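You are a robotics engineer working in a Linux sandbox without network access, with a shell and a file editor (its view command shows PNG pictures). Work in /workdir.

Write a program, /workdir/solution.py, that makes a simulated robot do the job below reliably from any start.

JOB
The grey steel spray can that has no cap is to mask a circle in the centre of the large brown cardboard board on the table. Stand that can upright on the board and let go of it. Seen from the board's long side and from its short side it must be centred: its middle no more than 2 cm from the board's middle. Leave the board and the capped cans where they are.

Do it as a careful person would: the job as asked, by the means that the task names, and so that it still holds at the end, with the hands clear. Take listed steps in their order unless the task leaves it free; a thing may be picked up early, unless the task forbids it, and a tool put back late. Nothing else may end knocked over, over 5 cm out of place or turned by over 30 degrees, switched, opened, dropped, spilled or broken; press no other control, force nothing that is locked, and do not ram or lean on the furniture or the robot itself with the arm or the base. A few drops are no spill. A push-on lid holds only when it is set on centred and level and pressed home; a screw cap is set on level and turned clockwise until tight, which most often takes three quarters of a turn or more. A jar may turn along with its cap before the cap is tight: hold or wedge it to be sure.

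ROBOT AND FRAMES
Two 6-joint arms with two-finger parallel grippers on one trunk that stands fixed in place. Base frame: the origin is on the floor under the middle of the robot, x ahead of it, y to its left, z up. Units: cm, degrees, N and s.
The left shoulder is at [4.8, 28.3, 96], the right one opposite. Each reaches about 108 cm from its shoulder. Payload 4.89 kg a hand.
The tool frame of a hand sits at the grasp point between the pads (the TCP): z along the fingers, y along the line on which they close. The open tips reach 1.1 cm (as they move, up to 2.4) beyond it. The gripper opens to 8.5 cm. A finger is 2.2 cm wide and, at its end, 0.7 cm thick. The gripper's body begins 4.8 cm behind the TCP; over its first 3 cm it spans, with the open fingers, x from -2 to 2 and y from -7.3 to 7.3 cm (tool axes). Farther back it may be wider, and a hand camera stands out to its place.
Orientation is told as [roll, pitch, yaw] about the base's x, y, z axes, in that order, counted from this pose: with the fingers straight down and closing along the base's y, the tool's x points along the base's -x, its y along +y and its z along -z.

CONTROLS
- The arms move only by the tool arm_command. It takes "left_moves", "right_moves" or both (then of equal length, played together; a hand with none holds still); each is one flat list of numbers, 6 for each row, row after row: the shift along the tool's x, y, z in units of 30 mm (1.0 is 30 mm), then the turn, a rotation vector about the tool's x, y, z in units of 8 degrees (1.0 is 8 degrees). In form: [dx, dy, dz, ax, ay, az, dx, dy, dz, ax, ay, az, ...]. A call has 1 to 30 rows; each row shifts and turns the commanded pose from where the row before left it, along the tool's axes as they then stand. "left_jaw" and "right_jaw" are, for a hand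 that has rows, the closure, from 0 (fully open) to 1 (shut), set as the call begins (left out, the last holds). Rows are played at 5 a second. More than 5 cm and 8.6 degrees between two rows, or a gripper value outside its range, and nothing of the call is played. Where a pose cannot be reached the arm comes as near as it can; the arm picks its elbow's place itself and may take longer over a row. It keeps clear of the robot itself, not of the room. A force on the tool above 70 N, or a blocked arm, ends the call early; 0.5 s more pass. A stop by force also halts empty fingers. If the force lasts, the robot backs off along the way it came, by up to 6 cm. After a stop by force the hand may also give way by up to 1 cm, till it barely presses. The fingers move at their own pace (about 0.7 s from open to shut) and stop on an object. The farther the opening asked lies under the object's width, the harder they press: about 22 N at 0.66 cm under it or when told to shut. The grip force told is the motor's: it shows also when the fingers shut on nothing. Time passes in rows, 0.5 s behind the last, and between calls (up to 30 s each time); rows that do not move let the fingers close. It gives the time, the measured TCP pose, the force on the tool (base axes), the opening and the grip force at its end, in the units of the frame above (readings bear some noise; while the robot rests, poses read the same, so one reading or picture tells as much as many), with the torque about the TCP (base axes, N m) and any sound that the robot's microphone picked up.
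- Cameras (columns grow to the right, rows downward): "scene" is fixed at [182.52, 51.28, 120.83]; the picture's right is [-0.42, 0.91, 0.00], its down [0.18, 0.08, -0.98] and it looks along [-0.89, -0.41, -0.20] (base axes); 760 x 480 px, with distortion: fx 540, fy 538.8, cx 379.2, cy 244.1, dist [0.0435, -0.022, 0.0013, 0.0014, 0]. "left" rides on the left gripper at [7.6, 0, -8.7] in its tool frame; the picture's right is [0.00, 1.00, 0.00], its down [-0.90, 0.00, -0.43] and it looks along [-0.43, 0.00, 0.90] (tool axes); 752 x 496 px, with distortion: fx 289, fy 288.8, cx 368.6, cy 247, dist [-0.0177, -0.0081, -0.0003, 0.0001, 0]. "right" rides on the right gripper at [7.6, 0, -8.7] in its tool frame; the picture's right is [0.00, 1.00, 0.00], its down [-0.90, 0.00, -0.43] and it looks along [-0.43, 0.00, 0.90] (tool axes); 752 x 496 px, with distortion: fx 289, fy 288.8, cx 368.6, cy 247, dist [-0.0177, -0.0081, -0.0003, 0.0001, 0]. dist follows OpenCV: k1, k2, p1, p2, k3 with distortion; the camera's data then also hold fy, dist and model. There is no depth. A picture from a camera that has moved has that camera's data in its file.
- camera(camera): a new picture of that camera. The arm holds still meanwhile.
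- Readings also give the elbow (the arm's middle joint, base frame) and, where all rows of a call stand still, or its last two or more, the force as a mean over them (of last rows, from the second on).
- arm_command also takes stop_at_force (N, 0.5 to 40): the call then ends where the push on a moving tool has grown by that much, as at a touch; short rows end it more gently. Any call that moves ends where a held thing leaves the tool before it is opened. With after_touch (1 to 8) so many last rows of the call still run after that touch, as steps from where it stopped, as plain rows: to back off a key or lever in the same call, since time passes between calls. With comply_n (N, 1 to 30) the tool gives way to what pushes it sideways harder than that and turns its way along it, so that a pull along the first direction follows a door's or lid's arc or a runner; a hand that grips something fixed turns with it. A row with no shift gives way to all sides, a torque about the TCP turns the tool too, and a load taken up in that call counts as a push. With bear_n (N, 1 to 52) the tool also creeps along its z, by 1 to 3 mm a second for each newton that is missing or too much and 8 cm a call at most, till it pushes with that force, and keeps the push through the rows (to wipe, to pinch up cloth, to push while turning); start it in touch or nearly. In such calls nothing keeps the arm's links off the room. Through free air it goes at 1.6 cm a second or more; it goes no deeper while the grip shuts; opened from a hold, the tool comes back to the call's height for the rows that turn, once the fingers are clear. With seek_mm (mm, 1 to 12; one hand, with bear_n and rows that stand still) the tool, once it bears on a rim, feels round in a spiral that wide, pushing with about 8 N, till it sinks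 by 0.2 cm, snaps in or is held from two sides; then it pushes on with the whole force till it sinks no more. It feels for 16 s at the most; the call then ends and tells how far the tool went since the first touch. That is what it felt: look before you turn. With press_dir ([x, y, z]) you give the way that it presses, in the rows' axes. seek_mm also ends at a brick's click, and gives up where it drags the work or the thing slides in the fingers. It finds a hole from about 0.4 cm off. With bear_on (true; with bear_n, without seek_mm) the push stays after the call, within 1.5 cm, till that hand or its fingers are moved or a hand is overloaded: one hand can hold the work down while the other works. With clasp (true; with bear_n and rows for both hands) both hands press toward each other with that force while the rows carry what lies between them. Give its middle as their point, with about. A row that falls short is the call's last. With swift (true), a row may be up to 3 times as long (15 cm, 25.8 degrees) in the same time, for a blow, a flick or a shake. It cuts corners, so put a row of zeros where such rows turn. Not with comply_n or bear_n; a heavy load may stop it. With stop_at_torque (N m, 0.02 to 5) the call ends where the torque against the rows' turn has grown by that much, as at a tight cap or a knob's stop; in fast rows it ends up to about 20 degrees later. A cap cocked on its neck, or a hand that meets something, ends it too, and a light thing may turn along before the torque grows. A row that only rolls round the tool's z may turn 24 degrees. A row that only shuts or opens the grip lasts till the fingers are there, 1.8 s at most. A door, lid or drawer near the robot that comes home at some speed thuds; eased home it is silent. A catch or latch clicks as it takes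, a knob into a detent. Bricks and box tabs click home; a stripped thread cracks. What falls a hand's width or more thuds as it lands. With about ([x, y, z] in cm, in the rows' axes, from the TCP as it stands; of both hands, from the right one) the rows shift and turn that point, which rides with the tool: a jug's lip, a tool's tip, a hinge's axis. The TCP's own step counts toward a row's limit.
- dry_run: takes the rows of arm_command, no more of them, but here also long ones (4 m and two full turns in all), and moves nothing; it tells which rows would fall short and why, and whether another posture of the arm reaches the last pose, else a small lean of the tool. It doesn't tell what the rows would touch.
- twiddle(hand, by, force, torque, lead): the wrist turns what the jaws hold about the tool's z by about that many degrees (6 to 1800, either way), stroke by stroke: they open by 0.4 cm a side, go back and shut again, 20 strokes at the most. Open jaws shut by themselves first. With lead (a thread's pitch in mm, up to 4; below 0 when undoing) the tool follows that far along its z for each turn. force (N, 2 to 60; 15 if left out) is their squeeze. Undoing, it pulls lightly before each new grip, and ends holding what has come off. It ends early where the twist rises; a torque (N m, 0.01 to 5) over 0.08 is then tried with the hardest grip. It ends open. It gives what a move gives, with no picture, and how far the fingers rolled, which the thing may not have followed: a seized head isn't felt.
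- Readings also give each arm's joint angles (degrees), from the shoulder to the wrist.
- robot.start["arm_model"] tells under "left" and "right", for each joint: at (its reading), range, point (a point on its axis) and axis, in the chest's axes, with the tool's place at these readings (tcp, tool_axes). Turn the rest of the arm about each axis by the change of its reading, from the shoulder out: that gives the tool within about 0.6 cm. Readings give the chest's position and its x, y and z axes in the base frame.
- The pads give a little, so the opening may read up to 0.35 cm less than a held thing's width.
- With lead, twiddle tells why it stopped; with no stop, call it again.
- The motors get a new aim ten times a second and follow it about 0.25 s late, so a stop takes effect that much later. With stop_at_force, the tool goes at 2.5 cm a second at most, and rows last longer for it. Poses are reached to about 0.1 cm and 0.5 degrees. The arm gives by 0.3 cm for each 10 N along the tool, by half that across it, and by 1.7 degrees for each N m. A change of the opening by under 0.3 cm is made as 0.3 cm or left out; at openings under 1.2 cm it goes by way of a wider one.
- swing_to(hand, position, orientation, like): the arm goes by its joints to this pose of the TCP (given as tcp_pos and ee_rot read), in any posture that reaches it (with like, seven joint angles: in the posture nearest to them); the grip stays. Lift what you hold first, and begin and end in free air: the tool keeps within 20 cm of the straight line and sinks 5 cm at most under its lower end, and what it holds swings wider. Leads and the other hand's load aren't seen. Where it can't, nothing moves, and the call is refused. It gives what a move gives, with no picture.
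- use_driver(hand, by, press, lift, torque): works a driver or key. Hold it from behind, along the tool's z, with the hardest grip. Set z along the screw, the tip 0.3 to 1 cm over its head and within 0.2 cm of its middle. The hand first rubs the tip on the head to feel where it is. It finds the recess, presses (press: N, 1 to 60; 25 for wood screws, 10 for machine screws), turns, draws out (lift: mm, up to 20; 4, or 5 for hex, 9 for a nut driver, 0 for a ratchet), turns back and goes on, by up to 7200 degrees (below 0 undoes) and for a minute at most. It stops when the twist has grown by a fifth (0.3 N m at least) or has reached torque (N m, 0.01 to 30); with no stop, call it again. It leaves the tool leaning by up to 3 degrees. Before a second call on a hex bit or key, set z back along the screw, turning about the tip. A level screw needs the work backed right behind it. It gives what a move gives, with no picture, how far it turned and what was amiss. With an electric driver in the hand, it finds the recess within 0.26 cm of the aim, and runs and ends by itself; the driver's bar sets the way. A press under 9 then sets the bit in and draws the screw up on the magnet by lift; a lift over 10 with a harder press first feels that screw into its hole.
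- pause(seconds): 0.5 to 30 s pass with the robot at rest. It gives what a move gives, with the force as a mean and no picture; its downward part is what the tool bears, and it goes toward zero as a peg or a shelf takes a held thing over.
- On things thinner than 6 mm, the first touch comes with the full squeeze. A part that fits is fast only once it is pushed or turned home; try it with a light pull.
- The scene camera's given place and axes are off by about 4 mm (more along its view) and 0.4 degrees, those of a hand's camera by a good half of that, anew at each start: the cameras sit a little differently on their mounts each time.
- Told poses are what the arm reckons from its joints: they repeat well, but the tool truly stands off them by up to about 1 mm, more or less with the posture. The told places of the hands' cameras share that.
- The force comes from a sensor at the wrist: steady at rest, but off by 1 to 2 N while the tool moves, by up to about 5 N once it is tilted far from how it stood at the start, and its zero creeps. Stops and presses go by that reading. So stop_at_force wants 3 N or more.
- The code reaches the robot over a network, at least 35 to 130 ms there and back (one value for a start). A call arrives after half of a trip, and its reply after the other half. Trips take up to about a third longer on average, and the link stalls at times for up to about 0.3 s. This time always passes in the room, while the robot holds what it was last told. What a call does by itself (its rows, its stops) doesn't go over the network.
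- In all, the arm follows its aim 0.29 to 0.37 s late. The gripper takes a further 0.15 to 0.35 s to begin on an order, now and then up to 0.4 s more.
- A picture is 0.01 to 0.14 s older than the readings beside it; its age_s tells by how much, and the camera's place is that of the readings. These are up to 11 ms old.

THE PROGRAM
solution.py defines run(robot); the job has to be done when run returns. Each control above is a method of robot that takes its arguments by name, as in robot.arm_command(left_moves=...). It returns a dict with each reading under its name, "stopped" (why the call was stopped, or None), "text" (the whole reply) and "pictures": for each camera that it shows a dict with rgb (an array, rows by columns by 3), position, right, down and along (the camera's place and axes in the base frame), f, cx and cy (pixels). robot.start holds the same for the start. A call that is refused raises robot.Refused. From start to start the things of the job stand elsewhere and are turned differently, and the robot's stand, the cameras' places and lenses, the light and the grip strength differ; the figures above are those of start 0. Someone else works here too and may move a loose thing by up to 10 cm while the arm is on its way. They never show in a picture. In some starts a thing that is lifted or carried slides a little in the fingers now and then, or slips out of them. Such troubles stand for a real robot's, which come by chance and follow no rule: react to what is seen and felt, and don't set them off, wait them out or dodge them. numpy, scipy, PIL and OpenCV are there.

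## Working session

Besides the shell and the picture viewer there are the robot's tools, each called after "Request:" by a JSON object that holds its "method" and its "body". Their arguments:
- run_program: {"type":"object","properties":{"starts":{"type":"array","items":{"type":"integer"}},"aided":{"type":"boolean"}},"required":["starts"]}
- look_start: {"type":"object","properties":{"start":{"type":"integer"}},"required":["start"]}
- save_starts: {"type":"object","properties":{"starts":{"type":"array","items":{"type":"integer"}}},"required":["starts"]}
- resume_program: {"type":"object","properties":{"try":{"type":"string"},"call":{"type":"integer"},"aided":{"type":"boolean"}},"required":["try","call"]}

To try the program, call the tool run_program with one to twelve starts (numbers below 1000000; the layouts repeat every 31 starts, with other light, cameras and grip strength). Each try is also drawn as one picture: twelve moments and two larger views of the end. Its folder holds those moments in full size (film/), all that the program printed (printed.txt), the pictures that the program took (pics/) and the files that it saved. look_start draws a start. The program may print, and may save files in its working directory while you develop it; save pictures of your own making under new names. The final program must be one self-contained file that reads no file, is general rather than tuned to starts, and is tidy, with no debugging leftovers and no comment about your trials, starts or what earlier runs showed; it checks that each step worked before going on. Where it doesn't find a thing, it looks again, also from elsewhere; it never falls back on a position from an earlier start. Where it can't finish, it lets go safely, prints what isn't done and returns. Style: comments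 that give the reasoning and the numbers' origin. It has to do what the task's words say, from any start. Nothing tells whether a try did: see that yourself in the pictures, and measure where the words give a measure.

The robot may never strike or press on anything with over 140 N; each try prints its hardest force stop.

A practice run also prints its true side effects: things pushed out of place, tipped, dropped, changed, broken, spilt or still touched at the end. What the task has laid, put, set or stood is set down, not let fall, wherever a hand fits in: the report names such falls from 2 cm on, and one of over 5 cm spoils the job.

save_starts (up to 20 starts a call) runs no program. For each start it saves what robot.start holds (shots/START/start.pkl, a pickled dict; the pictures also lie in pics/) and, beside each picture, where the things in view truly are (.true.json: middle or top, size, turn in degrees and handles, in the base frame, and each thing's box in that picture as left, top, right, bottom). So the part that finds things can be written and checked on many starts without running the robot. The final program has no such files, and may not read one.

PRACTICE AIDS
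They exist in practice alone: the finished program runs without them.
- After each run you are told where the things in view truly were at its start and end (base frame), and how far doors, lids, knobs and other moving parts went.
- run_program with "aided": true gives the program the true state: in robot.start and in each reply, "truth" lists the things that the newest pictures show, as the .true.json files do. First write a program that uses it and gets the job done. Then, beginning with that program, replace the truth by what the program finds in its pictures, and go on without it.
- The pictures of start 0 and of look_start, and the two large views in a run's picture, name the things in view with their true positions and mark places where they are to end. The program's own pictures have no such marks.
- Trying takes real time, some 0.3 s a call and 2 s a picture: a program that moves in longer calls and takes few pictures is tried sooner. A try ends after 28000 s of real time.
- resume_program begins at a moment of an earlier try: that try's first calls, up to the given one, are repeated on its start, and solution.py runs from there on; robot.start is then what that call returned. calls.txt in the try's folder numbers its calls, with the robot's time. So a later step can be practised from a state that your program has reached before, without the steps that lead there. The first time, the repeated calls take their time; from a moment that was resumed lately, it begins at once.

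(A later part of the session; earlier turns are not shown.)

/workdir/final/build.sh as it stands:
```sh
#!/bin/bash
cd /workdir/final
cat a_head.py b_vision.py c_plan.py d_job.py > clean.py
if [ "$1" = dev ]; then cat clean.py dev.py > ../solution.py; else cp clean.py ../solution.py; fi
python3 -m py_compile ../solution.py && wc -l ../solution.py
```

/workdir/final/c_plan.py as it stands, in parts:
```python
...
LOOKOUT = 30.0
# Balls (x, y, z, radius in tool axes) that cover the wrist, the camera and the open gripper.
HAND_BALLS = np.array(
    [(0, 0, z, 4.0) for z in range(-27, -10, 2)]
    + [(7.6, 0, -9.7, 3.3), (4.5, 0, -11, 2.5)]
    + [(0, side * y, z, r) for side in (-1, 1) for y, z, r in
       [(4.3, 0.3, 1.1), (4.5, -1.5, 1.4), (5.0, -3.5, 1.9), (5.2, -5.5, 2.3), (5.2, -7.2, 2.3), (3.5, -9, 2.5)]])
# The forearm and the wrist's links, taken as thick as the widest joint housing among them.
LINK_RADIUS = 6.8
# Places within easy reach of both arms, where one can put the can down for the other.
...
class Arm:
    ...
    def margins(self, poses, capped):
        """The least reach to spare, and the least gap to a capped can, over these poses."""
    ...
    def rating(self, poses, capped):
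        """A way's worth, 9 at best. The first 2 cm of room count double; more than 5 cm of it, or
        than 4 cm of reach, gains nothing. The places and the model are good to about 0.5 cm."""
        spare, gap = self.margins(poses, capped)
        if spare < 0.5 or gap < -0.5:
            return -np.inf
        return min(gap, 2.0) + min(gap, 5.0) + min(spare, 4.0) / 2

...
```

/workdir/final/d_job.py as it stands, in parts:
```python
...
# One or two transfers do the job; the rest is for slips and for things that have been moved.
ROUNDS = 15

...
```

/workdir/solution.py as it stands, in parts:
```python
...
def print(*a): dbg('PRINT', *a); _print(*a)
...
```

```bash
cd /workdir/final; python3 - <<'E'
p='c_plan.py'; s=open(p).read()
a='''# Balls (x, y, z, radius in tool axes) that cover the wrist, the camera and the open gripper.
'''
b='''# Balls (x, y, z, radius in tool axes) that cover the wrist, the camera and the open gripper,
# whose knuckles keep its full width (7.3 a side) to about 9 behind the TCP.
'''
assert a in s; s=s.replace(a,b)
a='''    + [(0, side * y, z, r) for side in (-1, 1) for y, z, r in
       [(4.3, 0.3, 1.1), (4.5, -1.5, 1.4), (5.0, -3.5, 1.9), (5.2, -5.5, 2.3), (5.2, -7.2, 2.3), (3.5, -9, 2.5)]])
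'''
b='''    + [(0, side * y, z, r) for side in (-1, 1) for y, z, r in
       [(4.3, 0.3, 1.1), (4.5, -1.5, 1.4), (5.0, -3.5, 1.9), (5.2, -5.5, 2.3), (5.2, -7.2, 2.3),
        (5.2, -8.8, 2.3), (3.0, -10.5, 2.3)]])
'''
assert a in s; s=s.replace(a,b)
a='''The places and the model are good to about 0.5 cm."""
        spare, gap = self.margins(poses, capped)
        if spare < 0.5 or gap < -0.5:'''
b='''The model errs on the wide side by up to 0.8 cm."""
        spare, gap = self.margins(poses, capped)
        if spare < 0.5 or gap < -0.8:'''
assert a in s; s=s.replace(a,b)
open(p,'w').write(s)
E
./build.sh dev; cat ../rep2.py
```

```text
774 ../solution.py
import sys,glob,re,json,numpy as np
np.set_printoptions(precision=2,suppress=True,linewidth=200)
S=[];K=[];SL=[];BD=[]
num=lambda s:np.array(re.findall(r'-?\d+\.?\d*',s),float)
for d in sorted(glob.glob(f'runs/{sys.argv[1]}*'),key=lambda s:int(s.split('start')[1])):
    L=json.load(open(d+'/log.json')); T=L[-1]['T']; o=[]; i=-1; P={}
    for e in L:
        for k,t in e['T'].items():
            if k[:4] in('webb','card','cap0','cap1'):
                if k in P and np.linalg.norm(np.subtract(t['centre'],P[k])[:2])>.25 and not(k[:4]=='webb' and e['stage']=='carry'): o.append(f"[{k[:4]} moved {np.round(np.subtract(t['centre'],P[k]),1)} by {e['stage']}]")
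                P[k]=t['centre']
    bl=np.array(T['cap0']['centre'][:2]) if 'cap0' in T else np.array(T['cap1']['centre'][:2])-[13.5,-3.5]; caps=[bl,bl+[13.5,-3.5]]
    last=None
    for l in open(d+'/dbg.txt'):
        if l.startswith('  pic'):
            w=l.split(); last=w[2]; v=num(l.split('TRUE')[1]); can=v[:2]; b=v[4:6]; cz=v[2]
        if l.startswith('  cmd') and "'F'" in l: c=l; 
        if l.startswith('find_board'):
            fb=num(l)[:2] if 'None' not in l else None
            if fb is None: o.append('NOBOARD')
        if l.startswith('find_cans'):
            row=[0,9,0,9,0,9,0,0]; 
            for k,sc,p in re.findall(r'([OC])(\d\.\d+)\[([^\]]*)\]',l):
                p=num(p)[:2]; sc=float(sc); cap=k=='C'
                dd=[np.linalg.norm(p-x) for x in (caps if cap else [can])]; j=np.argmin(dd)
                if dd[j]<3:
                    q=2*(j+1 if cap else 0); row[q:q+2]=sc,dd[j]
                    if not cap: po=p
                else: row[6+cap]=max(row[6+cap],sc)
            if last=='survey':
                S.append(row+[np.linalg.norm(fb-b),np.linalg.norm((po-fb)-(can-b))])
                if row[0]<.5 or min(row[2],row[4])<.38 or max(row[6:])>0: o.append('survey '+str(np.array(row)))
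            else: K.append(row[:2]+row[6:])
        if l.startswith('slide_in'):
            s=l.split()[1]; z=num(c.split('[')[1])[2]; t=6.9-9+z-cz
            if s=='None': o.append('None(%.1f)'%t)
            else:
                SL.append(float(s)-t)
                if float(s)>.3: o.append('%s(%.1f)'%(s,t))
        if l.startswith('PRINT Look'): o.append('|'+l.split(':')[1].strip()[:22]+'|')
        if l.startswith('choose'): o.append(l.split("'")[1]+l.split("'")[3][0])
    print(d[5:],*o)
S=np.array(S);K=np.array(K)
print('survey: open,err,black,err,white,err,ghostO,ghostC,boarderr,relerr',len(S),S.min(0),S.mean(0),S.max(0),sep='\n')
print('lookout: open,err,ghostO,ghostC',K.min(0),K.mean(0),K.max(0)); print('slide err',min(SL),max(SL))
```

Request:
{"method": "run_program", "body": {"starts": [62,248,279,310,341,372,97,101,108,116,120,122], "aided": true}}

```text
start 62: the program ran to its end; ended at 83 s after 63 calls; force stops 0; side effects: none; picture: runs/015_start62/film.png
truly, at the start (base frame, cm): webbing spray can middle [110.4, -37.4, 92.9], turned -124.0 degrees; cardboard backing board middle [83.6, 34.9, 86.2], turned -28.0 degrees
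truly, at the end (base frame, cm): webbing spray can middle [83.4, 34.4, 93.3], turned -77.0 degrees; cardboard backing board middle [83.6, 34.9, 86.2], turned -28.0 degrees
truly, parts that move: spray nozzle slides from 0 (shut) to 3 (open) mm: -0 at the start, -0 to -0 on the way, -0 at the end
Done: the can stands 0.1 cm along and 0.5 cm across from the board's middle.

start 248: the program ran to its end; ended at 87 s after 61 calls; force stops 0; side effects: none; picture: runs/015_start248/film.png
truly, at the start (base frame, cm): webbing spray can middle [110.4, -37.4, 92.9], turned -124.0 degrees; cardboard backing board middle [83.6, 34.9, 86.2], turned -28.0 degrees; spray can cap middle [93.5, -45.0, 103.4], turned -80.0 degrees; black spray can middle [93.5, -45.0, 94.3], turned -80.0 degrees
truly, at the end (base frame, cm): webbing spray can middle [83.6, 34.6, 93.3], turned -76.0 degrees; cardboard backing board middle [83.6, 34.9, 86.2], turned -28.0 degrees
truly, parts that move: spray nozzle slides from 0 (shut) to 3 (open) mm: -0 at the start, -0 to -0 on the way, -0 at the end
Done: the can stands 0.1 cm along and 0.5 cm across from the board's middle.

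start 279: the program ran to its end; ended at 85 s after 61 calls; force stops 0; side effects: none; picture: runs/015_start279/film.png
truly, at the start (base frame, cm): webbing spray can middle [110.4, -37.4, 92.9], turned -124.0 degrees; cardboard backing board middle [83.6, 34.9, 86.2], turned -28.0 degrees
truly, at the end (base frame, cm): webbing spray can middle [83.6, 35.0, 93.3], turned -76.0 degrees; cardboard backing board middle [83.6, 34.9, 86.2], turned -28.0 degrees
truly, parts that move: spray nozzle slides from 0 (shut) to 3 (open) mm: -0 at the start, -0 to -0 on the way, -0 at the end
Done: the can stands 0.0 cm along and 0.4 cm across from the board's middle.

start 310: the program ran to its end; ended at 89 s after 61 calls; force stops 0; side effects: none; picture: runs/015_start310/film.png
truly, at the start (base frame, cm): webbing spray can middle [110.4, -37.4, 92.9], turned -124.0 degrees; cardboard backing board middle [83.6, 34.9, 86.2], turned -28.0 degrees
truly, at the end (base frame, cm): webbing spray can middle [83.4, 34.5, 93.3], turned -76.0 degrees; cardboard backing board middle [83.6, 34.9, 86.2], turned -28.0 degrees
truly, parts that move: spray nozzle slides from 0 (shut) to 3 (open) mm: -0 at the start, -0 to -0 on the way, -0 at the end
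Done: the can stands 0.0 cm along and 0.1 cm across from the board's middle.

start 341: the program ran to its end; ended at 339 s after 203 calls; force stops 0; side effects: none; picture: runs/015_start341/film.png
truly, at the start (base frame, cm): webbing spray can middle [110.4, -37.4, 92.9], turned -124.0 degrees; cardboard backing board middle [83.6, 34.9, 86.2], turned -28.0 degrees; spray can cap middle [93.5, -45.0, 103.4], turned -80.0 degrees
truly, at the end (base frame, cm): webbing spray can middle [83.6, 35.0, 93.3], turned -76.0 degrees; cardboard backing board middle [83.6, 34.9, 86.2], turned -28.0 degrees
truly, parts that move: spray nozzle slides from 0 (shut) to 3 (open) mm: -0 at the start, -0 to -0 on the way, -0 at the end
Looking again: the can slid in the fingers.
Looking again: the can slid in the fingers.
Looking again: the can slid in the fingers.
Looking again: the can slid in the fingers.
Looking again: the can slid in the fingers.
Looking again: the can slid in the fingers.
Looking again: the can slid in the fingers.
Done: the can stands 0.1 cm along and 0.3 cm across from the board's middle.

start 372: the program ran to its end; ended at 86 s after 61 calls; force stops 0; side effects: none; picture: runs/015_start372/film.png
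truly, at the start (base frame, cm): webbing spray can middle [110.4, -37.4, 92.9], turned -124.0 degrees; cardboard backing board middle [83.6, 34.9, 86.2], turned -28.0 degrees
truly, at the end (base frame, cm): webbing spray can middle [83.5, 34.9, 93.3], turned -75.0 degrees; cardboard backing board middle [83.6, 34.9, 86.2], turned -28.0 degrees
truly, parts that move: spray nozzle slides from 0 (shut) to 3 (open) mm: -0 at the start, -0 to -0 on the way, -0 at the end
Done: the can stands 0.0 cm along and 0.5 cm across from the board's middle.

start 97: the program ran to its end; ended at 62 s after 47 calls; force stops 0; side effects: none; picture: runs/015_start97/film.png
truly, at the start (base frame, cm): webbing spray can middle [84.7, -27.6, 92.9], turned 72.0 degrees; cardboard backing board middle [102.0, 12.1, 86.2], turned 48.0 degrees; spray nozzle middle [84.7, -27.6, 100.8], slid to -0.0 (shut 0.0, open 0.3); spray can cap middle [93.5, -40.0, 103.4], turned -80.0 degrees; black spray can middle [93.5, -40.0, 94.3], turned -80.0 degrees
truly, at the end (base frame, cm): webbing spray can middle [101.3, 12.0, 93.3], turned 107.0 degrees; cardboard backing board middle [102.0, 12.1, 86.2], turned 48.0 degrees
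truly, parts that move: spray nozzle slides from 0 (shut) to 3 (open) mm: -0 at the start, -0 to -0 on the way, -0 at the end
Done: the can stands 0.4 cm along and 0.4 cm across from the board's middle.

start 101: the program ran to its end; ended at 63 s after 45 calls; force stops 0; side effects: none; picture: runs/015_start101/film.png
truly, at the start (base frame, cm): webbing spray can middle [77.3, -9.1, 92.9], turned -37.0 degrees; cardboard backing board middle [101.8, 17.6, 86.2], turned 174.0 degrees; spray nozzle middle [77.3, -9.1, 100.8], slid to -0.0 (shut 0.0, open 0.3)
truly, at the end (base frame, cm): webbing spray can middle [101.7, 17.6, 93.3], turned -17.0 degrees; cardboard backing board middle [101.8, 17.6, 86.2], turned 174.0 degrees
truly, parts that move: spray nozzle slides from 0 (shut) to 3 (open) mm: -0 at the start, -0 to -0 on the way, -0 at the end
Done: the can stands 0.1 cm along and 0.0 cm across from the board's middle.

start 108: the program ran to its end; ended at 74 s after 57 calls; force stops 0; side effects: none; picture: runs/015_start108/film.png
truly, at the start (base frame, cm): webbing spray can middle [73.2, -35.4, 92.9], turned 88.0 degrees; cardboard backing board middle [84.7, 29.7, 86.2], turned -60.0 degrees; spray nozzle middle [73.2, -35.4, 100.8], slid to -0.0 (shut 0.0, open 0.3); spray can cap middle [88.5, -35.0, 103.4], turned -80.0 degrees; black spray can middle [88.5, -35.0, 94.3], turned -80.0 degrees; spray can cap middle [102.0, -38.5, 103.4], turned -105.0 degrees
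truly, at the end (base frame, cm): webbing spray can middle [84.7, 29.7, 93.3], turned 131.0 degrees; cardboard backing board middle [84.7, 29.7, 86.2], turned -60.0 degrees
truly, parts that move: spray nozzle slides from 0 (shut) to 3 (open) mm: -0 at the start, -0 to -0 on the way, -0 at the end
Done: the can stands 0.1 cm along and 0.1 cm across from the board's middle.

start 116: the program ran to its end; ended at 75 s after 59 calls; force stops 0; side effects: none; picture: runs/015_start116/film.png
truly, at the start (base frame, cm): webbing spray can middle [74.7, -35.8, 92.9], turned -35.0 degrees; cardboard backing board middle [111.0, 28.5, 86.2], turned -14.0 degrees; spray nozzle middle [74.7, -35.8, 100.8], slid to -0.0 (shut 0.0, open 0.3)
truly, at the end (base frame, cm): webbing spray can middle [110.7, 28.4, 93.3], turned 1.0 degrees; cardboard backing board middle [111.0, 28.5, 86.2], turned -14.0 degrees
truly, parts that move: spray nozzle slides from 0 (shut) to 3 (open) mm: -0 at the start, -0 to -0 on the way, -0 at the end
Done: the can stands 0.3 cm along and 0.3 cm across from the board's middle.

start 120: the program ran to its end; ended at 102 s after 69 calls; force stops 0; side effects: none; picture: runs/015_start120/film.png
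truly, at the start (base frame, cm): webbing spray can middle [89.1, -25.8, 92.9], turned -153.0 degrees; cardboard backing board middle [91.4, 20.8, 86.2], turned -30.0 degrees; spray nozzle middle [89.1, -25.8, 100.8], slid to -0.0 (shut 0.0, open 0.3); spray can cap middle [88.5, -40.0, 103.4], turned -80.0 degrees; black spray can middle [88.5, -40.0, 94.3], turned -80.0 degrees
truly, at the end (base frame, cm): webbing spray can middle [91.2, 20.6, 93.3], turned -112.0 degrees; cardboard backing board middle [91.4, 20.8, 86.2], turned -30.0 degrees
truly, parts that move: spray nozzle slides from 0 (shut) to 3 (open) mm: -0 at the start, -0 to -0 on the way, -0 at the end
Looking again: the can slid in the fingers.
Done: the can stands 0.1 cm along and 0.3 cm across from the board's middle.

start 122: the program ran to its end; ended at 73 s after 55 calls; force stops 0; side effects: none; picture: runs/015_start122/film.png
truly, at the start (base frame, cm): webbing spray can middle [76.6, -33.4, 92.9], turned 28.0 degrees; cardboard backing board middle [100.4, 24.4, 86.2], turned 173.0 degrees; spray nozzle middle [76.6, -33.4, 100.8], slid to -0.0 (shut 0.0, open 0.3)
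truly, at the end (base frame, cm): webbing spray can middle [100.4, 24.4, 93.3], turned 65.0 degrees; cardboard backing board middle [100.4, 24.4, 86.2], turned 173.0 degrees
truly, parts that move: spray nozzle slides from 0 (shut) to 3 (open) mm: -0 at the start, -0 to -0 on the way, -0 at the end
Done: the can stands 0.1 cm along and 0.2 cm across from the board's middle.
```

```bash
cd /workdir; python3 rep2.py 015; grep -E "cmd|PRINT|slide_in|choose" runs/015_start341/dbg.txt | cut -c1-190 | grep -v "('l'" | head -110
```

```text
015_start62 1.2r
015_start97 8.2l 0.8(0.7) 0.9(0.7) 0.7(0.7) 0.8(0.6) 0.8(0.7)
015_start101 8.3l
015_start108 8.3l
015_start116 7.8l
015_start120 7.9r 3.9(3.7) |the can slid in the fi| 8.3l
015_start122 8.3l
015_start248 1.3r
015_start279 1.1r
015_start310 1.3r
015_start341 1.2r 3.6(3.6) |the can slid in the fi| 6.3r 2.7(2.7) |the can slid in the fi| 6.0r 2.7(2.8) |the can slid in the fi| 6.1r 3.5(3.6) |the can slid in the fi| 6.1r 3.7(3.7) |the can slid in the fi| 8.3l 3.6(3.7) |the can slid in the fi| 8.3l 0.6(0.6) 0.6(0.6) 0.6(0.6) 1.2(1.2) 1.5(1.5) |the can slid in the fi| 8.3l
015_start372 1.5r
survey: open,err,black,err,white,err,ghostO,ghostC,boarderr,relerr
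32
[0.56 0.1  0.6  0.09 0.47 0.04 0.   0.   0.07 0.02]
[0.66 0.3  0.64 0.6  0.56 0.59 0.   0.   0.25 0.2 ]
[0.71 0.66 0.68 1.03 0.6  1.13 0.   0.   0.6  0.51]
lookout: open,err,ghostO,ghostC [0.71 0.02 0.   0.  ] [0.76 0.17 0.   0.02] [0.81 0.46 0.   0.44]
slide err -0.20000000000000853 0.3099999999999937
choose_transfer ('1.2', 'right', array([83.41, 34.9 , 86.4 ]), array([108.76, -37.22,  95.  ,  65.  ,  -4.81])) 6.5s
  cmd t=24.8  ('r', [107.44, -37.44, 104.97], [0.2, -65.0, -5.1], 'F', [-1.3, 0.5, 2.7], 8.51, 0.0)  
  cmd t=29.7 {'stop_at_force': 8} ('r', [109.34, -37.46, 94.98], [0.2, -65.0, -5.1], 'F', [-1.5, 0.5, 2.9], 8.51, 0.1)  
  cmd t=32.8 {'right_jaw': 0.4} ('r', [109.41, -37.46, 95.01], [0.2, -65.0, -5.2], 'F', [-1.9, 0.7, 5.3], 6.84, 23.8)  
  cmd t=34.1  ('r', [109.35, -37.48, 98.38], [0.2, -64.9, -5.2], 'F', [-1.4, 0.3, -0.1], 6.84, 23.4)  
slide_in_hand -0.0 0.2s
  cmd t=35.9  ('r', [107.54, -32.87, 98.54], [-0.9, -65.1, -1.1], 'F', [-1.0, 0.2, 0.2], 6.84, 24.6)  
slide_in_hand -0.0 0.3s
  cmd t=37.7  ('r', [105.85, -28.11, 98.6], [-0.2, -65.3, 1.1], 'F', [-1.5, -1.1, 4.9], 6.84, 23.6)  
slide_in_hand 3.6 0.2s
  cmd t=39.3 {'stop_at_force': 4} ('r', [105.83, -28.11, 98.59], [0.0, -65.2, 1.0], 'F', [-1.1, -0.3, 4.1], 6.84, 23.7) stopped in row 4 (right hand): the force on the tool changed by as muc
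  cmd t=41.6 {'right_jaw': 0} ('r', [105.83, -28.1, 98.6], [0.0, -65.2, 1.0], 'F', [-1.2, 0.0, 2.5], 8.47, 0.1)  
  cmd t=43.0  ('r', [103.32, -28.17, 104.93], [0.0, -65.1, 1.0], 'F', [-1.3, 0.2, 2.5], 8.47, 0.0)  
  cmd t=45.1  ('r', [91.78, -28.16, 115.97], [-0.1, -25.1, 0.6], 'F', [0.3, -0.4, 0.2], 8.47, 0.0)  
PRINT Looking again: the can slid in the fingers.
choose_transfer ('6.3', 'right', array([83.37, 34.79, 86.4 ]), array([106.39, -27.68,  95.  ,  65.  , -29.66])) 0.4s
  cmd t=64.1  ('r', [101.65, -24.62, 105.09], [0.0, -64.7, -29.7], 'F', [-1.5, -0.1, 1.9], 8.47, 0.0)  
  cmd t=69.7 {'stop_at_force': 8} ('r', [106.91, -27.68, 94.99], [0.1, -65.1, -29.8], 'F', [-1.5, -0.4, 1.6], 8.47, 0.2)  
  cmd t=71.9 {'right_jaw': 0.4} ('r', [106.89, -27.66, 95.03], [0.1, -65.2, -29.8], 'F', [-1.8, -0.8, 2.8], 6.88, 23.1)  
  cmd t=73.2  ('r', [106.93, -27.67, 98.4], [0.1, -65.0, -29.8], 'F', [-1.6, 0.1, -1.1], 6.88, 23.7)  
slide_in_hand 2.7 0.2s
  cmd t=75.9 {'stop_at_force': 4} ('r', [106.9, -27.72, 97.7], [0.1, -65.1, -29.8], 'F', [-1.8, 0.3, 1.1], 6.88, 23.5) stopped in row 9 (right hand): the force on the tool changed by as much
  cmd t=77.9 {'right_jaw': 0} ('r', [106.9, -27.72, 97.7], [0.1, -65.1, -29.8], 'F', [-1.1, -0.3, 1.4], 8.51, 0.1)  
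  cmd t=79.4  ('r', [104.37, -26.26, 105.01], [0.0, -65.1, -29.7], 'F', [-1.5, 0.1, 1.5], 8.51, 0.2)  
  cmd t=81.8  ('r', [92.88, -27.81, 116.07], [0.1, -24.9, 0.5], 'F', [-0.4, -0.1, 1.5], 8.51, 0.0)  
PRINT Looking again: the can slid in the fingers.
choose_transfer ('6.0', 'right', array([83.47, 34.9 , 86.4 ]), array([106.15, -27.5 ,  95.  ,  65.  , -24.6 ])) 0.3s
  cmd t=101.4  ('r', [101.35, -24.39, 104.97], [-0.4, -64.9, -28.8], 'F', [-1.2, -0.8, 1.8], 8.51, 0.0)  
  cmd t=106.8 {'stop_at_force': 8} ('r', [106.54, -27.53, 95.02], [-0.4, -65.0, -29.4], 'F', [-0.7, -0.3, 2.4], 8.51, 0.1)  
  cmd t=109.3 {'right_jaw': 0.4} ('r', [106.54, -27.44, 95.14], [-0.3, -65.0, -29.5], 'F', [-1.2, -0.2, 2.3], 6.88, 23.6)  
  cmd t=110.6  ('r', [106.6, -27.45, 98.36], [0.6, -64.7, -30.3], 'F', [-1.1, 0.2, -1.0], 6.88, 24.7)  
slide_in_hand 2.7 0.3s
  cmd t=113.1 {'stop_at_force': 4} ('r', [106.53, -27.43, 97.8], [0.6, -64.9, -30.3], 'F', [-1.7, 0.0, 2.0], 6.88, 23.9) stopped in row 8 (right hand): the force on the tool changed by as mu
  cmd t=115.2 {'right_jaw': 0} ('r', [106.53, -27.43, 97.8], [0.6, -64.9, -30.3], 'F', [-1.1, -0.2, 1.5], 8.51, 0.1)  
  cmd t=116.6  ('r', [104.06, -25.98, 104.94], [-0.6, -65.2, -30.1], 'F', [-0.5, -0.1, 1.7], 8.51, 0.0)  
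  cmd t=119.1  ('r', [92.57, -27.64, 116.05], [0.2, -25.0, 0.7], 'F', [-0.1, 0.2, 1.1], 8.51, 0.1)  
PRINT Looking again: the can slid in the fingers.
choose_transfer ('6.1', 'right', array([83.47, 34.72, 86.4 ]), array([106.17, -27.4 ,  95.  ,  65.  , -24.54])) 0.3s
  cmd t=138.0  ('r', [101.57, -24.42, 104.92], [0.1, -65.0, -29.4], 'F', [-0.8, 0.0, 2.3], 8.51, 0.1)  
  cmd t=143.6 {'stop_at_force': 8} ('r', [106.74, -27.35, 95.04], [0.0, -64.9, -29.9], 'F', [-1.2, -0.1, 1.6], 8.51, 0.0)  
  cmd t=145.7 {'right_jaw': 0.4} ('r', [106.73, -27.34, 95.08], [0.1, -65.0, -29.9], 'F', [-0.8, 0.0, 2.6], 6.88, 23.3)  
  cmd t=147.0  ('r', [106.78, -27.35, 98.4], [-0.3, -64.8, -29.1], 'F', [-1.4, 0.6, -1.1], 6.88, 23.6)  
slide_in_hand -0.1 0.3s
  cmd t=148.8  ('r', [104.94, -22.66, 98.51], [0.0, -65.0, -24.3], 'F', [-0.8, 0.1, -0.5], 6.88, 24.1)  
slide_in_hand -0.0 0.4s
  cmd t=150.7  ('r', [103.02, -18.0, 98.56], [0.0, -65.0, -19.0], 'F', [-1.2, -0.4, -0.8], 6.88, 24.0)  
slide_in_hand -0.0 0.3s
  cmd t=152.6  ('r', [101.07, -13.4, 98.59], [0.0, -65.4, -13.1], 'F', [-1.1, -1.3, 4.3], 6.84, 24.2)  
slide_in_hand 3.5 0.3s
  cmd t=154.3 {'stop_at_force': 4} ('r', [101.07, -13.4, 98.58], [0.1, -65.6, -13.1], 'F', [-0.6, -0.3, 3.5], 6.84, 24.0) stopped in row 4 (right hand): the force on the tool changed by as m
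  cmd t=156.3 {'right_jaw': 0} ('r', [101.07, -13.4, 98.6], [0.0, -65.1, -13.1], 'F', [-1.1, -0.1, 2.1], 8.47, 0.0)  
  cmd t=157.8  ('r', [98.64, -12.81, 104.93], [0.0, -65.1, -13.1], 'F', [-1.0, 0.1, 2.4], 8.47, 0.1)  
  cmd t=160.0  ('r', [87.17, -15.62, 115.91], [0.0, -25.1, 9.2], 'F', [-0.1, -0.3, 0.8], 8.47, 0.0)  
PRINT Looking again: the can slid in the fingers.
choose_transfer ('6.1', 'right', array([83.42, 34.82, 86.4 ]), array([101.48, -13.85,  95.  ,  65.  ,   8.7 ])) 0.4s
  cmd t=179.6  ('r', [95.91, -14.82, 105.01], [-0.7, -65.1, 9.4], 'F', [-1.6, 0.5, 3.1], 8.47, 0.1)  
  cmd t=185.9 {'stop_at_force': 8} ('r', [101.84, -13.82, 94.99], [0.4, -65.1, 8.4], 'F', [-1.5, 0.6, 3.8], 8.47, 0.1)  
  cmd t=188.1 {'right_jaw': 0.4} ('r', [101.84, -13.82, 95.01], [0.4, -65.2, 8.5], 'F', [-1.1, 0.8, 3.6], 6.88, 23.9)  
  cmd t=189.4  ('r', [101.78, -13.9, 98.4], [-0.7, -64.8, 8.9], 'F', [-0.7, 0.1, 0.6], 6.88, 24.0)  
slide_in_hand -0.0 0.4s
  cmd t=191.4  ('r', [100.0, -9.2, 98.56], [0.4, -64.9, 11.9], 'F', [-1.3, 0.1, 0.3], 6.88, 23.5)  
slide_in_hand -0.0 0.4s
  cmd t=193.3  ('r', [97.99, -4.57, 98.73], [0.2, -65.2, 15.1], 'F', [-0.4, -0.3, 5.2], 6.84, 23.0)  
slide_in_hand 3.7 0.4s
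  cmd t=195.0 {'stop_at_force': 4} ('r', [97.98, -4.55, 98.73], [0.3, -65.1, 15.1], 'F', [-0.3, 0.6, 4.7], 6.84, 23.9) stopped in row 3 (right hand): the force on the tool changed by as much
  cmd t=197.0 {'right_jaw': 0} ('r', [97.98, -4.55, 98.74], [0.3, -65.1, 15.1], 'F', [-1.3, 0.7, 3.6], 8.51, 0.1)  
  cmd t=198.5  ('r', [95.59, -5.2, 104.98], [0.3, -65.1, 15.1], 'F', [-1.3, 0.9, 2.9], 8.51, 0.0)  
  cmd t=200.6  ('r', [84.34, -7.97, 116.02], [-0.3, -25.0, 14.1], 'F', [0.4, 0.6, 1.4], 8.51, 0.0)  
PRINT Looking again: the can slid in the fingers.
choose_transfer ('8.3', 'left', array([83.37, 34.82, 86.4 ]), array([ 98.13,  -3.96,  95.  ,  55.  , -19.02])) 0.3s
slide_in_hand -0.0 0.4s
slide_in_hand 3.6 0.4s
PRINT Looking again: the can slid in the fingers.
choose_transfer ('8.3', 'left', array([83.42, 34.9 , 86.4 ]), array([ 96.37,   0.58,  95.  ,  55.  , -16.86])) 0.3s
slide_in_hand -0.1 0.4s
slide_in_hand -0.1 0.4s
slide_in_hand -0.0 0.4s
slide_in_hand -0.0 0.3s
slide_in_hand 0.6 0.4s
slide_in_hand 0.6 0.4s
slide_in_hand 0.6 0.4s
slide_in_hand 1.2 0.4s
slide_in_hand 1.5 0.4s
PRINT Looking again: the can slid in the fingers.
choose_transfer ('8.3', 'left', array([83.53, 34.9 , 86.4 ]), array([84.83, 29.88, 95.4 , 55.  ,  0.95])) 0.3s
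slide_in_hand -0.0 0.4s
slide_in_hand -0.0 0.4s
slide_in_hand -0.0 0.3s
PRINT Done: the can stands 0.1 cm along and 0.3 cm across from the board's middle.
```

View /workdir/runs/015_start341/film.png

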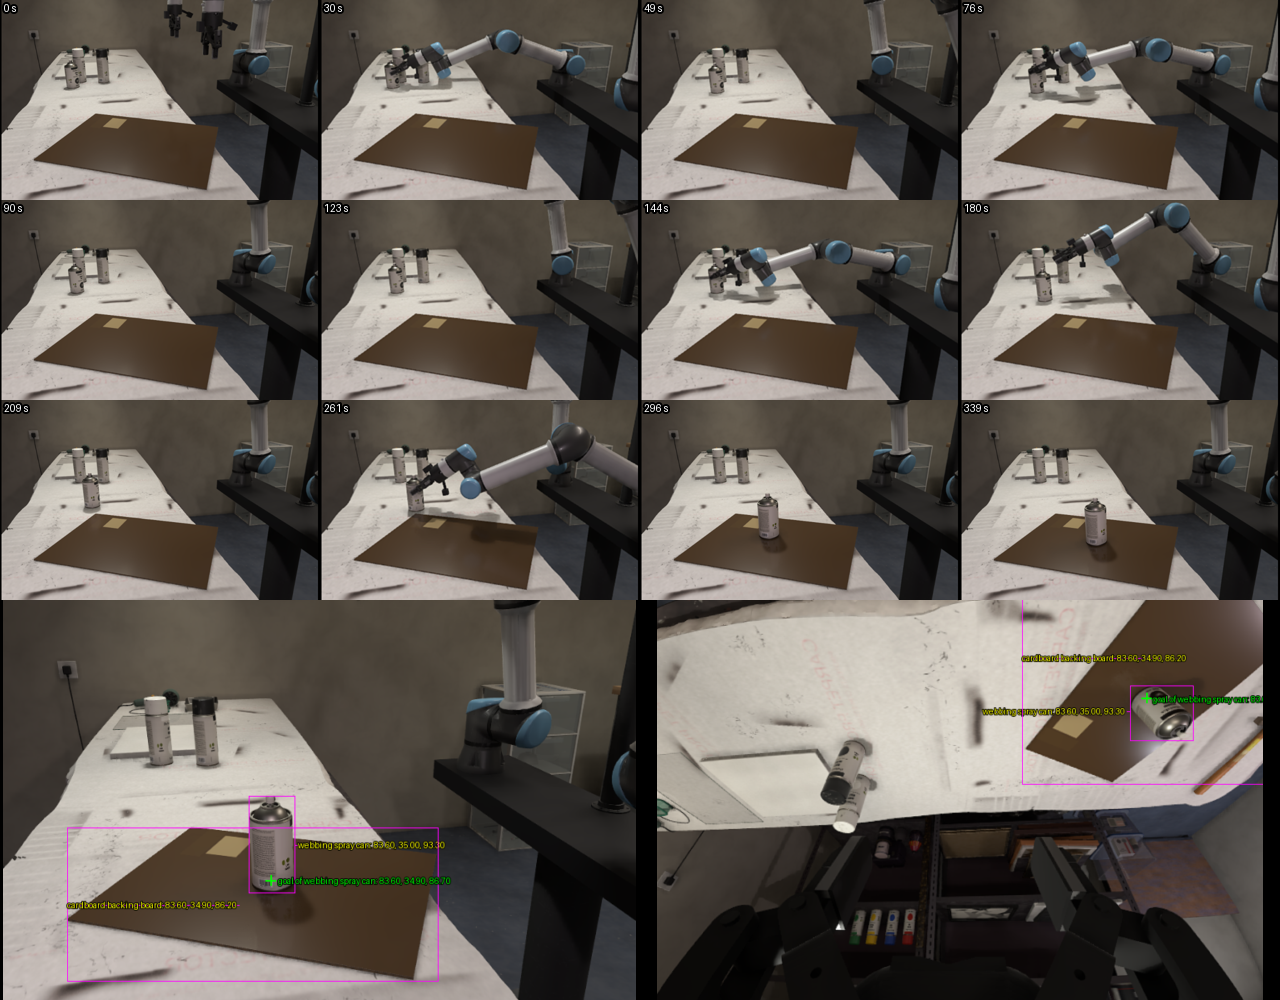

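```bash
cd /workdir/final; sed -i 's/^ROUNDS = 15/ROUNDS = 20/' d_job.py; ./build.sh; cd ..; grep -n -i -E "truth|open\(|dbg|json|pickle|trial |earlier|TODO" solution.py; python3 -m pyflakes solution.py 2>&1 | head; awk 'length>125' solution.py | wc -l; md5sum solution.py; python3 -c "print([(s,s%31) for s in [2015,2017,2020,2023,2026,2029,2032,2035,2038,2041,2044,2047]])"
```

```text
732 ../solution.py
python3.13: No module named pyflakes
0
5834a657d64844921222b91246d4a338  solution.py
[(2015, 0), (2017, 2), (2020, 5), (2023, 8), (2026, 11), (2029, 14), (2032, 17), (2035, 20), (2038, 23), (2041, 26), (2044, 29), (2047, 1)]
```

Request:
{"method": "run_program", "body": {"starts": [2015,2017,2020,2023,2026,2029,2032,2035,2038,2041,2044,2047]}}

```text
start 2015: the program ran to its end; ended at 118 s after 81 calls; force stops 0; side effects: none; picture: runs/016_start2015/film.png
truly, at the start (base frame, cm): webbing spray can middle [110.4, -37.4, 92.9], turned -124.0 degrees; cardboard backing board middle [83.6, 34.9, 86.2], turned -28.0 degrees
truly, at the end (base frame, cm): webbing spray can middle [83.4, 34.6, 93.3], turned -49.0 degrees; cardboard backing board middle [83.6, 34.9, 86.2], turned -28.0 degrees
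truly, parts that move: spray nozzle slides from 0 (shut) to 3 (open) mm: -0 at the start, -0 to -0 on the way, -0 at the end
Looking again: the can slid in the fingers.
Done: the can stands 0.0 cm along and 0.5 cm across from the board's middle.

start 2017: the program ran to its end; ended at 101 s after 75 calls; force stops 0; side effects: none; picture: runs/016_start2017/film.png
truly, at the start (base frame, cm): webbing spray can middle [76.2, -42.3, 92.9], turned 82.0 degrees; cardboard backing board middle [101.0, 13.2, 86.2], turned -107.0 degrees; spray nozzle middle [76.2, -42.3, 100.8], slid to -0.0 (shut 0.0, open 0.3); spray can cap middle [98.5, -45.0, 103.4], turned -80.0 degrees; black spray can middle [98.5, -45.0, 94.3], turned -80.0 degrees
truly, at the end (base frame, cm): webbing spray can middle [100.8, 12.9, 93.3], turned 125.0 degrees; cardboard backing board middle [101.0, 13.2, 86.2], turned -107.0 degrees
truly, parts that move: spray nozzle slides from 0 (shut) to 3 (open) mm: -0 at the start, -0 to -0 on the way, -0 at the end
Looking again: the can slid in the fingers.
Done: the can stands 0.1 cm along and 0.3 cm across from the board's middle.

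start 2020: the program ran to its end; ended at 65 s after 49 calls; force stops 0; side effects: none; picture: runs/016_start2020/film.png
truly, at the start (base frame, cm): webbing spray can middle [71.7, -18.2, 92.9], turned 36.0 degrees; cardboard backing board middle [97.5, 19.7, 86.2], turned -133.0 degrees; spray nozzle middle [71.7, -18.2, 100.8], slid to -0.0 (shut 0.0, open 0.3); spray can cap middle [93.5, -45.0, 103.4], turned -80.0 degrees
truly, at the end (base frame, cm): webbing spray can middle [96.9, 19.3, 93.3], turned 63.0 degrees; cardboard backing board middle [97.5, 19.7, 86.2], turned -133.0 degrees
truly, parts that move: spray nozzle slides from 0 (shut) to 3 (open) mm: -0 at the start, -0 to -0 on the way, -0 at the end
Done: the can stands 0.5 cm along and 0.1 cm across from the board's middle.

start 2023: the program ran to its end; ended at 127 s after 85 calls; force stops 0; side effects: none; picture: runs/016_start2023/film.png
truly, at the start (base frame, cm): webbing spray can middle [77.3, -9.1, 92.9], turned -37.0 degrees; cardboard backing board middle [101.8, 17.6, 86.2], turned 174.0 degrees; spray nozzle middle [77.3, -9.1, 100.8], slid to -0.0 (shut 0.0, open 0.3)
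truly, at the end (base frame, cm): webbing spray can middle [101.0, 17.7, 93.3], turned -19.0 degrees; cardboard backing board middle [101.8, 17.6, 86.2], turned 174.0 degrees
truly, parts that move: spray nozzle slides from 0 (shut) to 3 (open) mm: -0 at the start, -0 to -0 on the way, -0 at the end
Looking again: the can slid in the fingers.
Looking again: the can slid in the fingers.
Done: the can stands 0.8 cm along and 0.1 cm across from the board's middle.

start 2026: the program ran to its end; ended at 59 s after 43 calls; force stops 0; side effects: none; picture: runs/016_start2026/film.png
truly, at the start (base frame, cm): webbing spray can middle [94.1, -8.3, 92.9], turned 121.0 degrees; cardboard backing board middle [89.7, 23.7, 86.2], turned 173.0 degrees
truly, at the end (base frame, cm): webbing spray can middle [89.3, 23.6, 93.3], turned 139.0 degrees; cardboard backing board middle [89.7, 23.7, 86.2], turned 173.0 degrees
truly, parts that move: spray nozzle slides from 0 (shut) to 3 (open) mm: -0 at the start, -0 to -0 on the way, -0 at the end
Done: the can stands 0.3 cm along and 0.1 cm across from the board's middle.

start 2029: the program ran to its end; ended at 64 s after 47 calls; force stops 0; side effects: none; picture: runs/016_start2029/film.png
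truly, at the start (base frame, cm): webbing spray can middle [70.0, -3.3, 92.9], turned 114.0 degrees; cardboard backing board middle [90.0, 35.6, 86.2], turned -20.0 degrees; spray nozzle middle [70.0, -3.3, 100.8], slid to -0.0 (shut 0.0, open 0.3)
truly, at the end (base frame, cm): webbing spray can middle [89.7, 35.3, 93.3], turned 144.0 degrees; cardboard backing board middle [90.0, 35.6, 86.2], turned -20.0 degrees
truly, parts that move: spray nozzle slides from 0 (shut) to 3 (open) mm: -0 at the start, -0 to -0 on the way, -0 at the end
Done: the can stands 0.1 cm along and 0.4 cm across from the board's middle.

start 2032: the program ran to its end; ended at 165 s after 107 calls; force stops 0; side effects: none; picture: runs/016_start2032/film.png
truly, at the start (base frame, cm): webbing spray can middle [93.0, -21.4, 92.9], turned 87.0 degrees; cardboard backing board middle [105.9, 15.7, 86.2], turned 78.0 degrees; spray can cap middle [88.5, -40.0, 103.4], turned -80.0 degrees
truly, at the end (base frame, cm): webbing spray can middle [105.7, 16.2, 93.3], turned 108.0 degrees; cardboard backing board middle [105.9, 15.7, 86.2], turned 78.0 degrees
truly, parts that move: spray nozzle slides from 0 (shut) to 3 (open) mm: -0 at the start, -0 to -0 on the way, -0 at the end
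Looking again: the can slid in the fingers.
Looking again: the can slid in the fingers.
Looking again: the can slid in the fingers.
Done: the can stands 0.4 cm along and 0.3 cm across from the board's middle.

start 2035: the program ran to its end; ended at 204 s after 139 calls; force stops 0; side effects: none; picture: runs/016_start2035/film.png
truly, at the start (base frame, cm): webbing spray can middle [71.2, -32.2, 92.9], turned -39.0 degrees; cardboard backing board middle [105.7, 30.2, 86.2], turned 97.0 degrees; spray nozzle middle [71.2, -32.2, 100.8], slid to -0.0 (shut 0.0, open 0.3)
truly, at the end (base frame, cm): webbing spray can middle [105.5, 30.3, 93.3], turned 9.0 degrees; cardboard backing board middle [105.7, 30.2, 86.2], turned 97.0 degrees
truly, parts that move: spray nozzle slides from 0 (shut) to 3 (open) mm: -0 at the start, -0 to -0 on the way, -0 at the end
Looking again: the can slid in the fingers.
Looking again: the can slid in the fingers.
Looking again: the can slid in the fingers.
Looking again: the can slid in the fingers.
Done: the can stands 0.2 cm along and 0.1 cm across from the board's middle.

start 2038: the program ran to its end; ended at 77 s after 59 calls; force stops 0; side effects: none; picture: runs/016_start2038/film.png
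truly, at the start (base frame, cm): webbing spray can middle [74.7, -35.8, 92.9], turned -35.0 degrees; cardboard backing board middle [111.0, 28.5, 86.2], turned -14.0 degrees; spray nozzle middle [74.7, -35.8, 100.8], slid to -0.0 (shut 0.0, open 0.3)
truly, at the end (base frame, cm): webbing spray can middle [110.4, 28.3, 93.3], turned 6.0 degrees; cardboard backing board middle [111.0, 28.5, 86.2], turned -14.0 degrees
truly, parts that move: spray nozzle slides from 0 (shut) to 3 (open) mm: -0 at the start, -0 to -0 on the way, -0 at the end
Done: the can stands 0.3 cm along and 0.4 cm across from the board's middle.

start 2041: the program ran to its end; ended at 68 s after 53 calls; force stops 0; side effects: none; picture: runs/016_start2041/film.png
truly, at the start (base frame, cm): webbing spray can middle [70.3, -26.5, 92.9], turned 86.0 degrees; cardboard backing board middle [87.7, 30.5, 86.2], turned -90.0 degrees; spray nozzle middle [70.3, -26.5, 100.8], slid to -0.0 (shut 0.0, open 0.3)
truly, at the end (base frame, cm): webbing spray can middle [87.3, 30.2, 93.3], turned 126.0 degrees; cardboard backing board middle [87.7, 30.5, 86.2], turned -90.0 degrees
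truly, parts that move: spray nozzle slides from 0 (shut) to 3 (open) mm: -0 at the start, -0 to -0 on the way, -0 at the end
Done: the can stands 0.5 cm along and 0.1 cm across from the board's middle.

start 2044: the program ran to its end; ended at 138 s after 95 calls; force stops 0; side effects: none; picture: runs/016_start2044/film.png
truly, at the start (base frame, cm): webbing spray can middle [76.6, -33.4, 92.9], turned 28.0 degrees; cardboard backing board middle [100.4, 24.4, 86.2], turned 173.0 degrees; spray nozzle middle [76.6, -33.4, 100.8], slid to -0.0 (shut 0.0, open 0.3); spray can cap middle [93.5, -40.0, 103.4], turned -80.0 degrees; black spray can middle [93.5, -40.0, 94.3], turned -80.0 degrees
truly, at the end (base frame, cm): webbing spray can middle [100.1, 24.3, 93.3], turned 60.0 degrees; cardboard backing board middle [100.4, 24.4, 86.2], turned 173.0 degrees
truly, parts that move: spray nozzle slides from 0 (shut) to 3 (open) mm: -0 at the start, -0 to -0 on the way, -0 at the end
Looking again: the can slid in the fingers.
Looking again: the can slid in the fingers.
Done: the can stands 0.1 cm along and 0.1 cm across from the board's middle.

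start 2047: the program ran to its end; ended at 77 s after 57 calls; force stops 0; side effects: none; picture: runs/016_start2047/film.png
truly, at the start (base frame, cm): webbing spray can middle [82.5, -37.5, 92.9], turned -34.0 degrees; cardboard backing board middle [82.3, 26.5, 86.2], turned 177.0 degrees
truly, at the end (base frame, cm): webbing spray can middle [81.7, 26.3, 93.3], turned 7.0 degrees; cardboard backing board middle [82.3, 26.5, 86.2], turned 177.0 degrees; spray nozzle middle [81.7, 26.3, 101.2], slid to -0.0 (shut 0.0, open 0.3)
truly, parts that move: spray nozzle slides from 0 (shut) to 3 (open) mm: -0 at the start, -0 to -0 on the way, -0 at the end
Done: the can stands 0.2 cm along and 0.0 cm across from the board's middle.
```

View /workdir/runs/016_start2035/film.png

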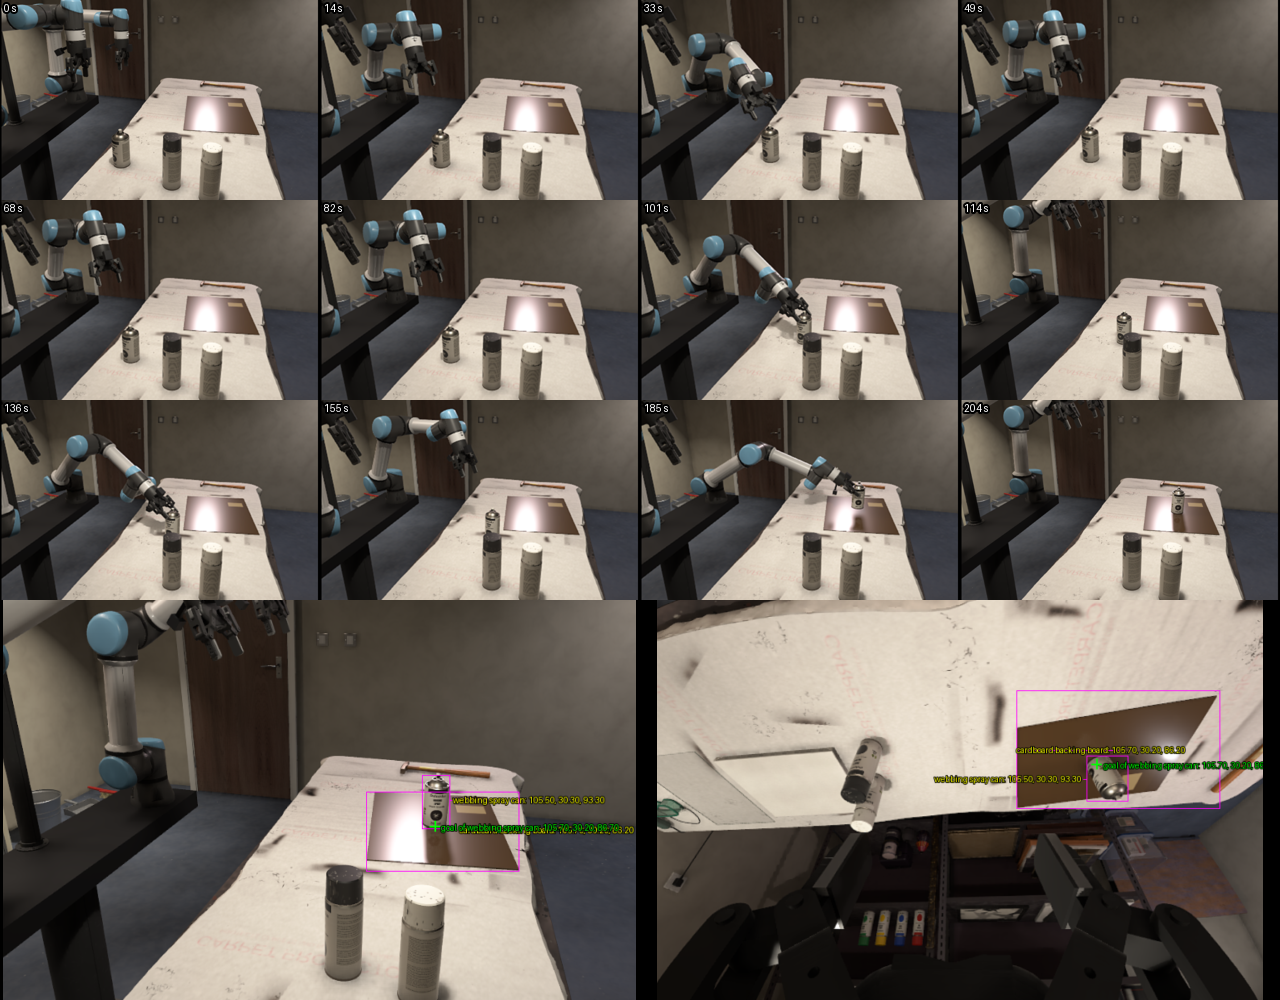

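View /workdir/runs/016_start2015/film.png

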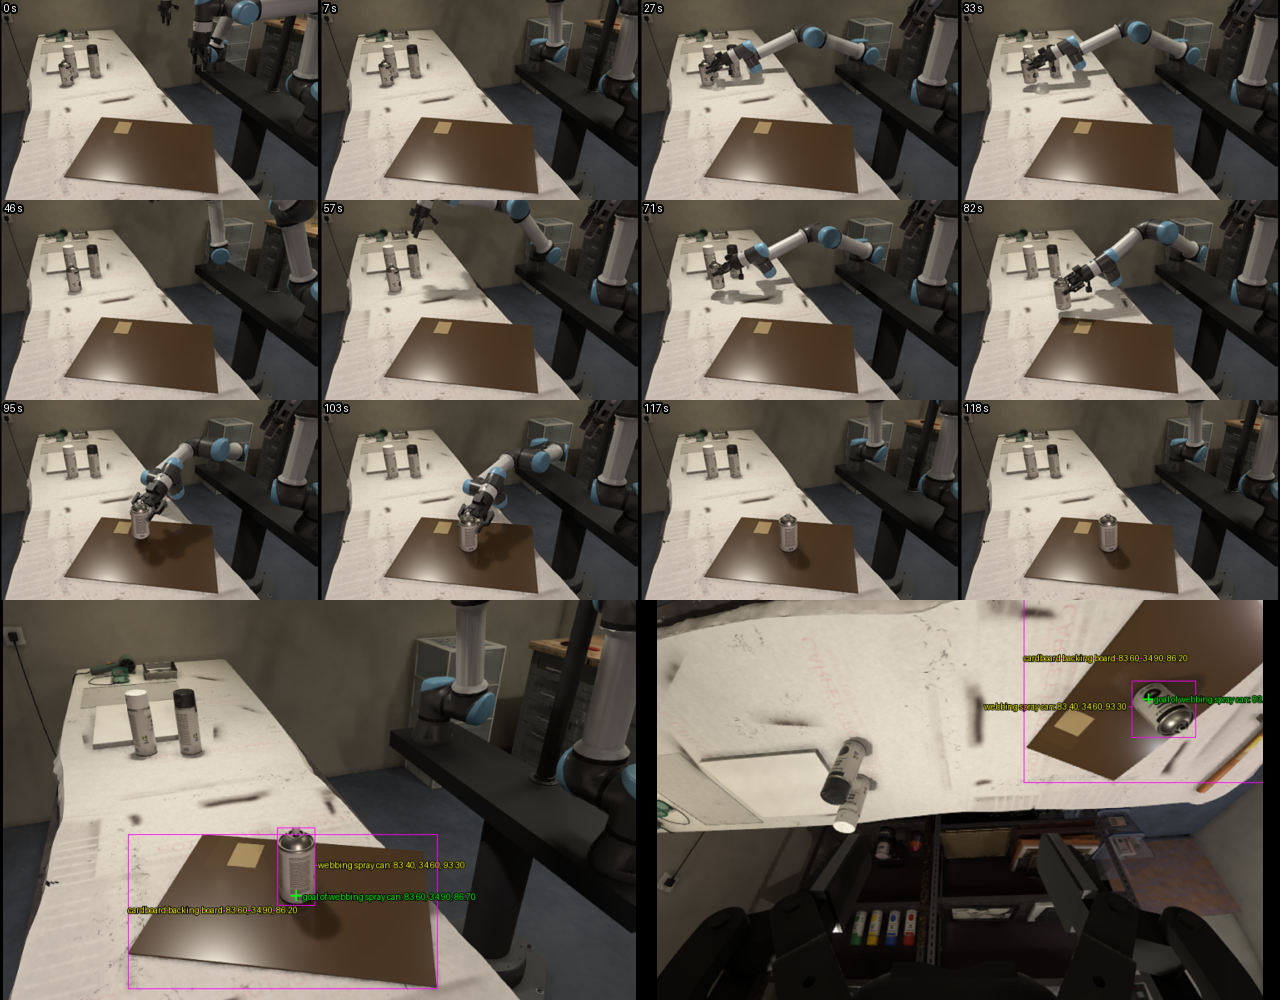

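```bash
cd /workdir; python3 - <<'E'
import numpy as np
D={2015:(83.4,34.6,83.6,34.9,-28),2017:(100.8,12.9,101,13.2,-107),2020:(96.9,19.3,97.5,19.7,-133),2023:(101,17.7,101.8,17.6,174),2026:(89.3,23.6,89.7,23.7,173),2029:(89.7,35.3,90,35.6,-20),2032:(105.7,16.2,105.9,15.7,78),2035:(105.5,30.3,105.7,30.2,97),2038:(110.4,28.3,111,28.5,-14),2041:(87.3,30.2,87.7,30.5,-90),2044:(100.1,24.3,100.4,24.4,173),2047:(81.7,26.3,82.3,26.5,177)}
for k,(x,y,a,b,t) in D.items():
    t=np.radians(t); d=np.array([x-a,y-b]); print(k,'%.2f %.2f'%(d@[np.cos(t),np.sin(t)],d@[-np.sin(t),np.cos(t)]))
E
cat runs/016_start*/printed.txt | grep -c slid; grep -l slid runs/016_start*/printed.txt | wc -l; md5sum solution.py final/clean.py runs/016_start2047/solution.py
```

```text
2015 -0.04 -0.36
2017 0.35 -0.10
2020 0.70 -0.17
2023 0.81 -0.02
2026 0.38 0.15
2029 -0.18 -0.38
2032 0.45 0.30
2035 0.12 0.19
2038 -0.53 -0.34
2041 0.30 -0.40
2044 0.29 0.14
2047 0.59 0.23
13
6
5834a657d64844921222b91246d4a338  solution.py
5834a657d64844921222b91246d4a338  final/clean.py
5834a657d64844921222b91246d4a338  runs/016_start2047/solution.py
```

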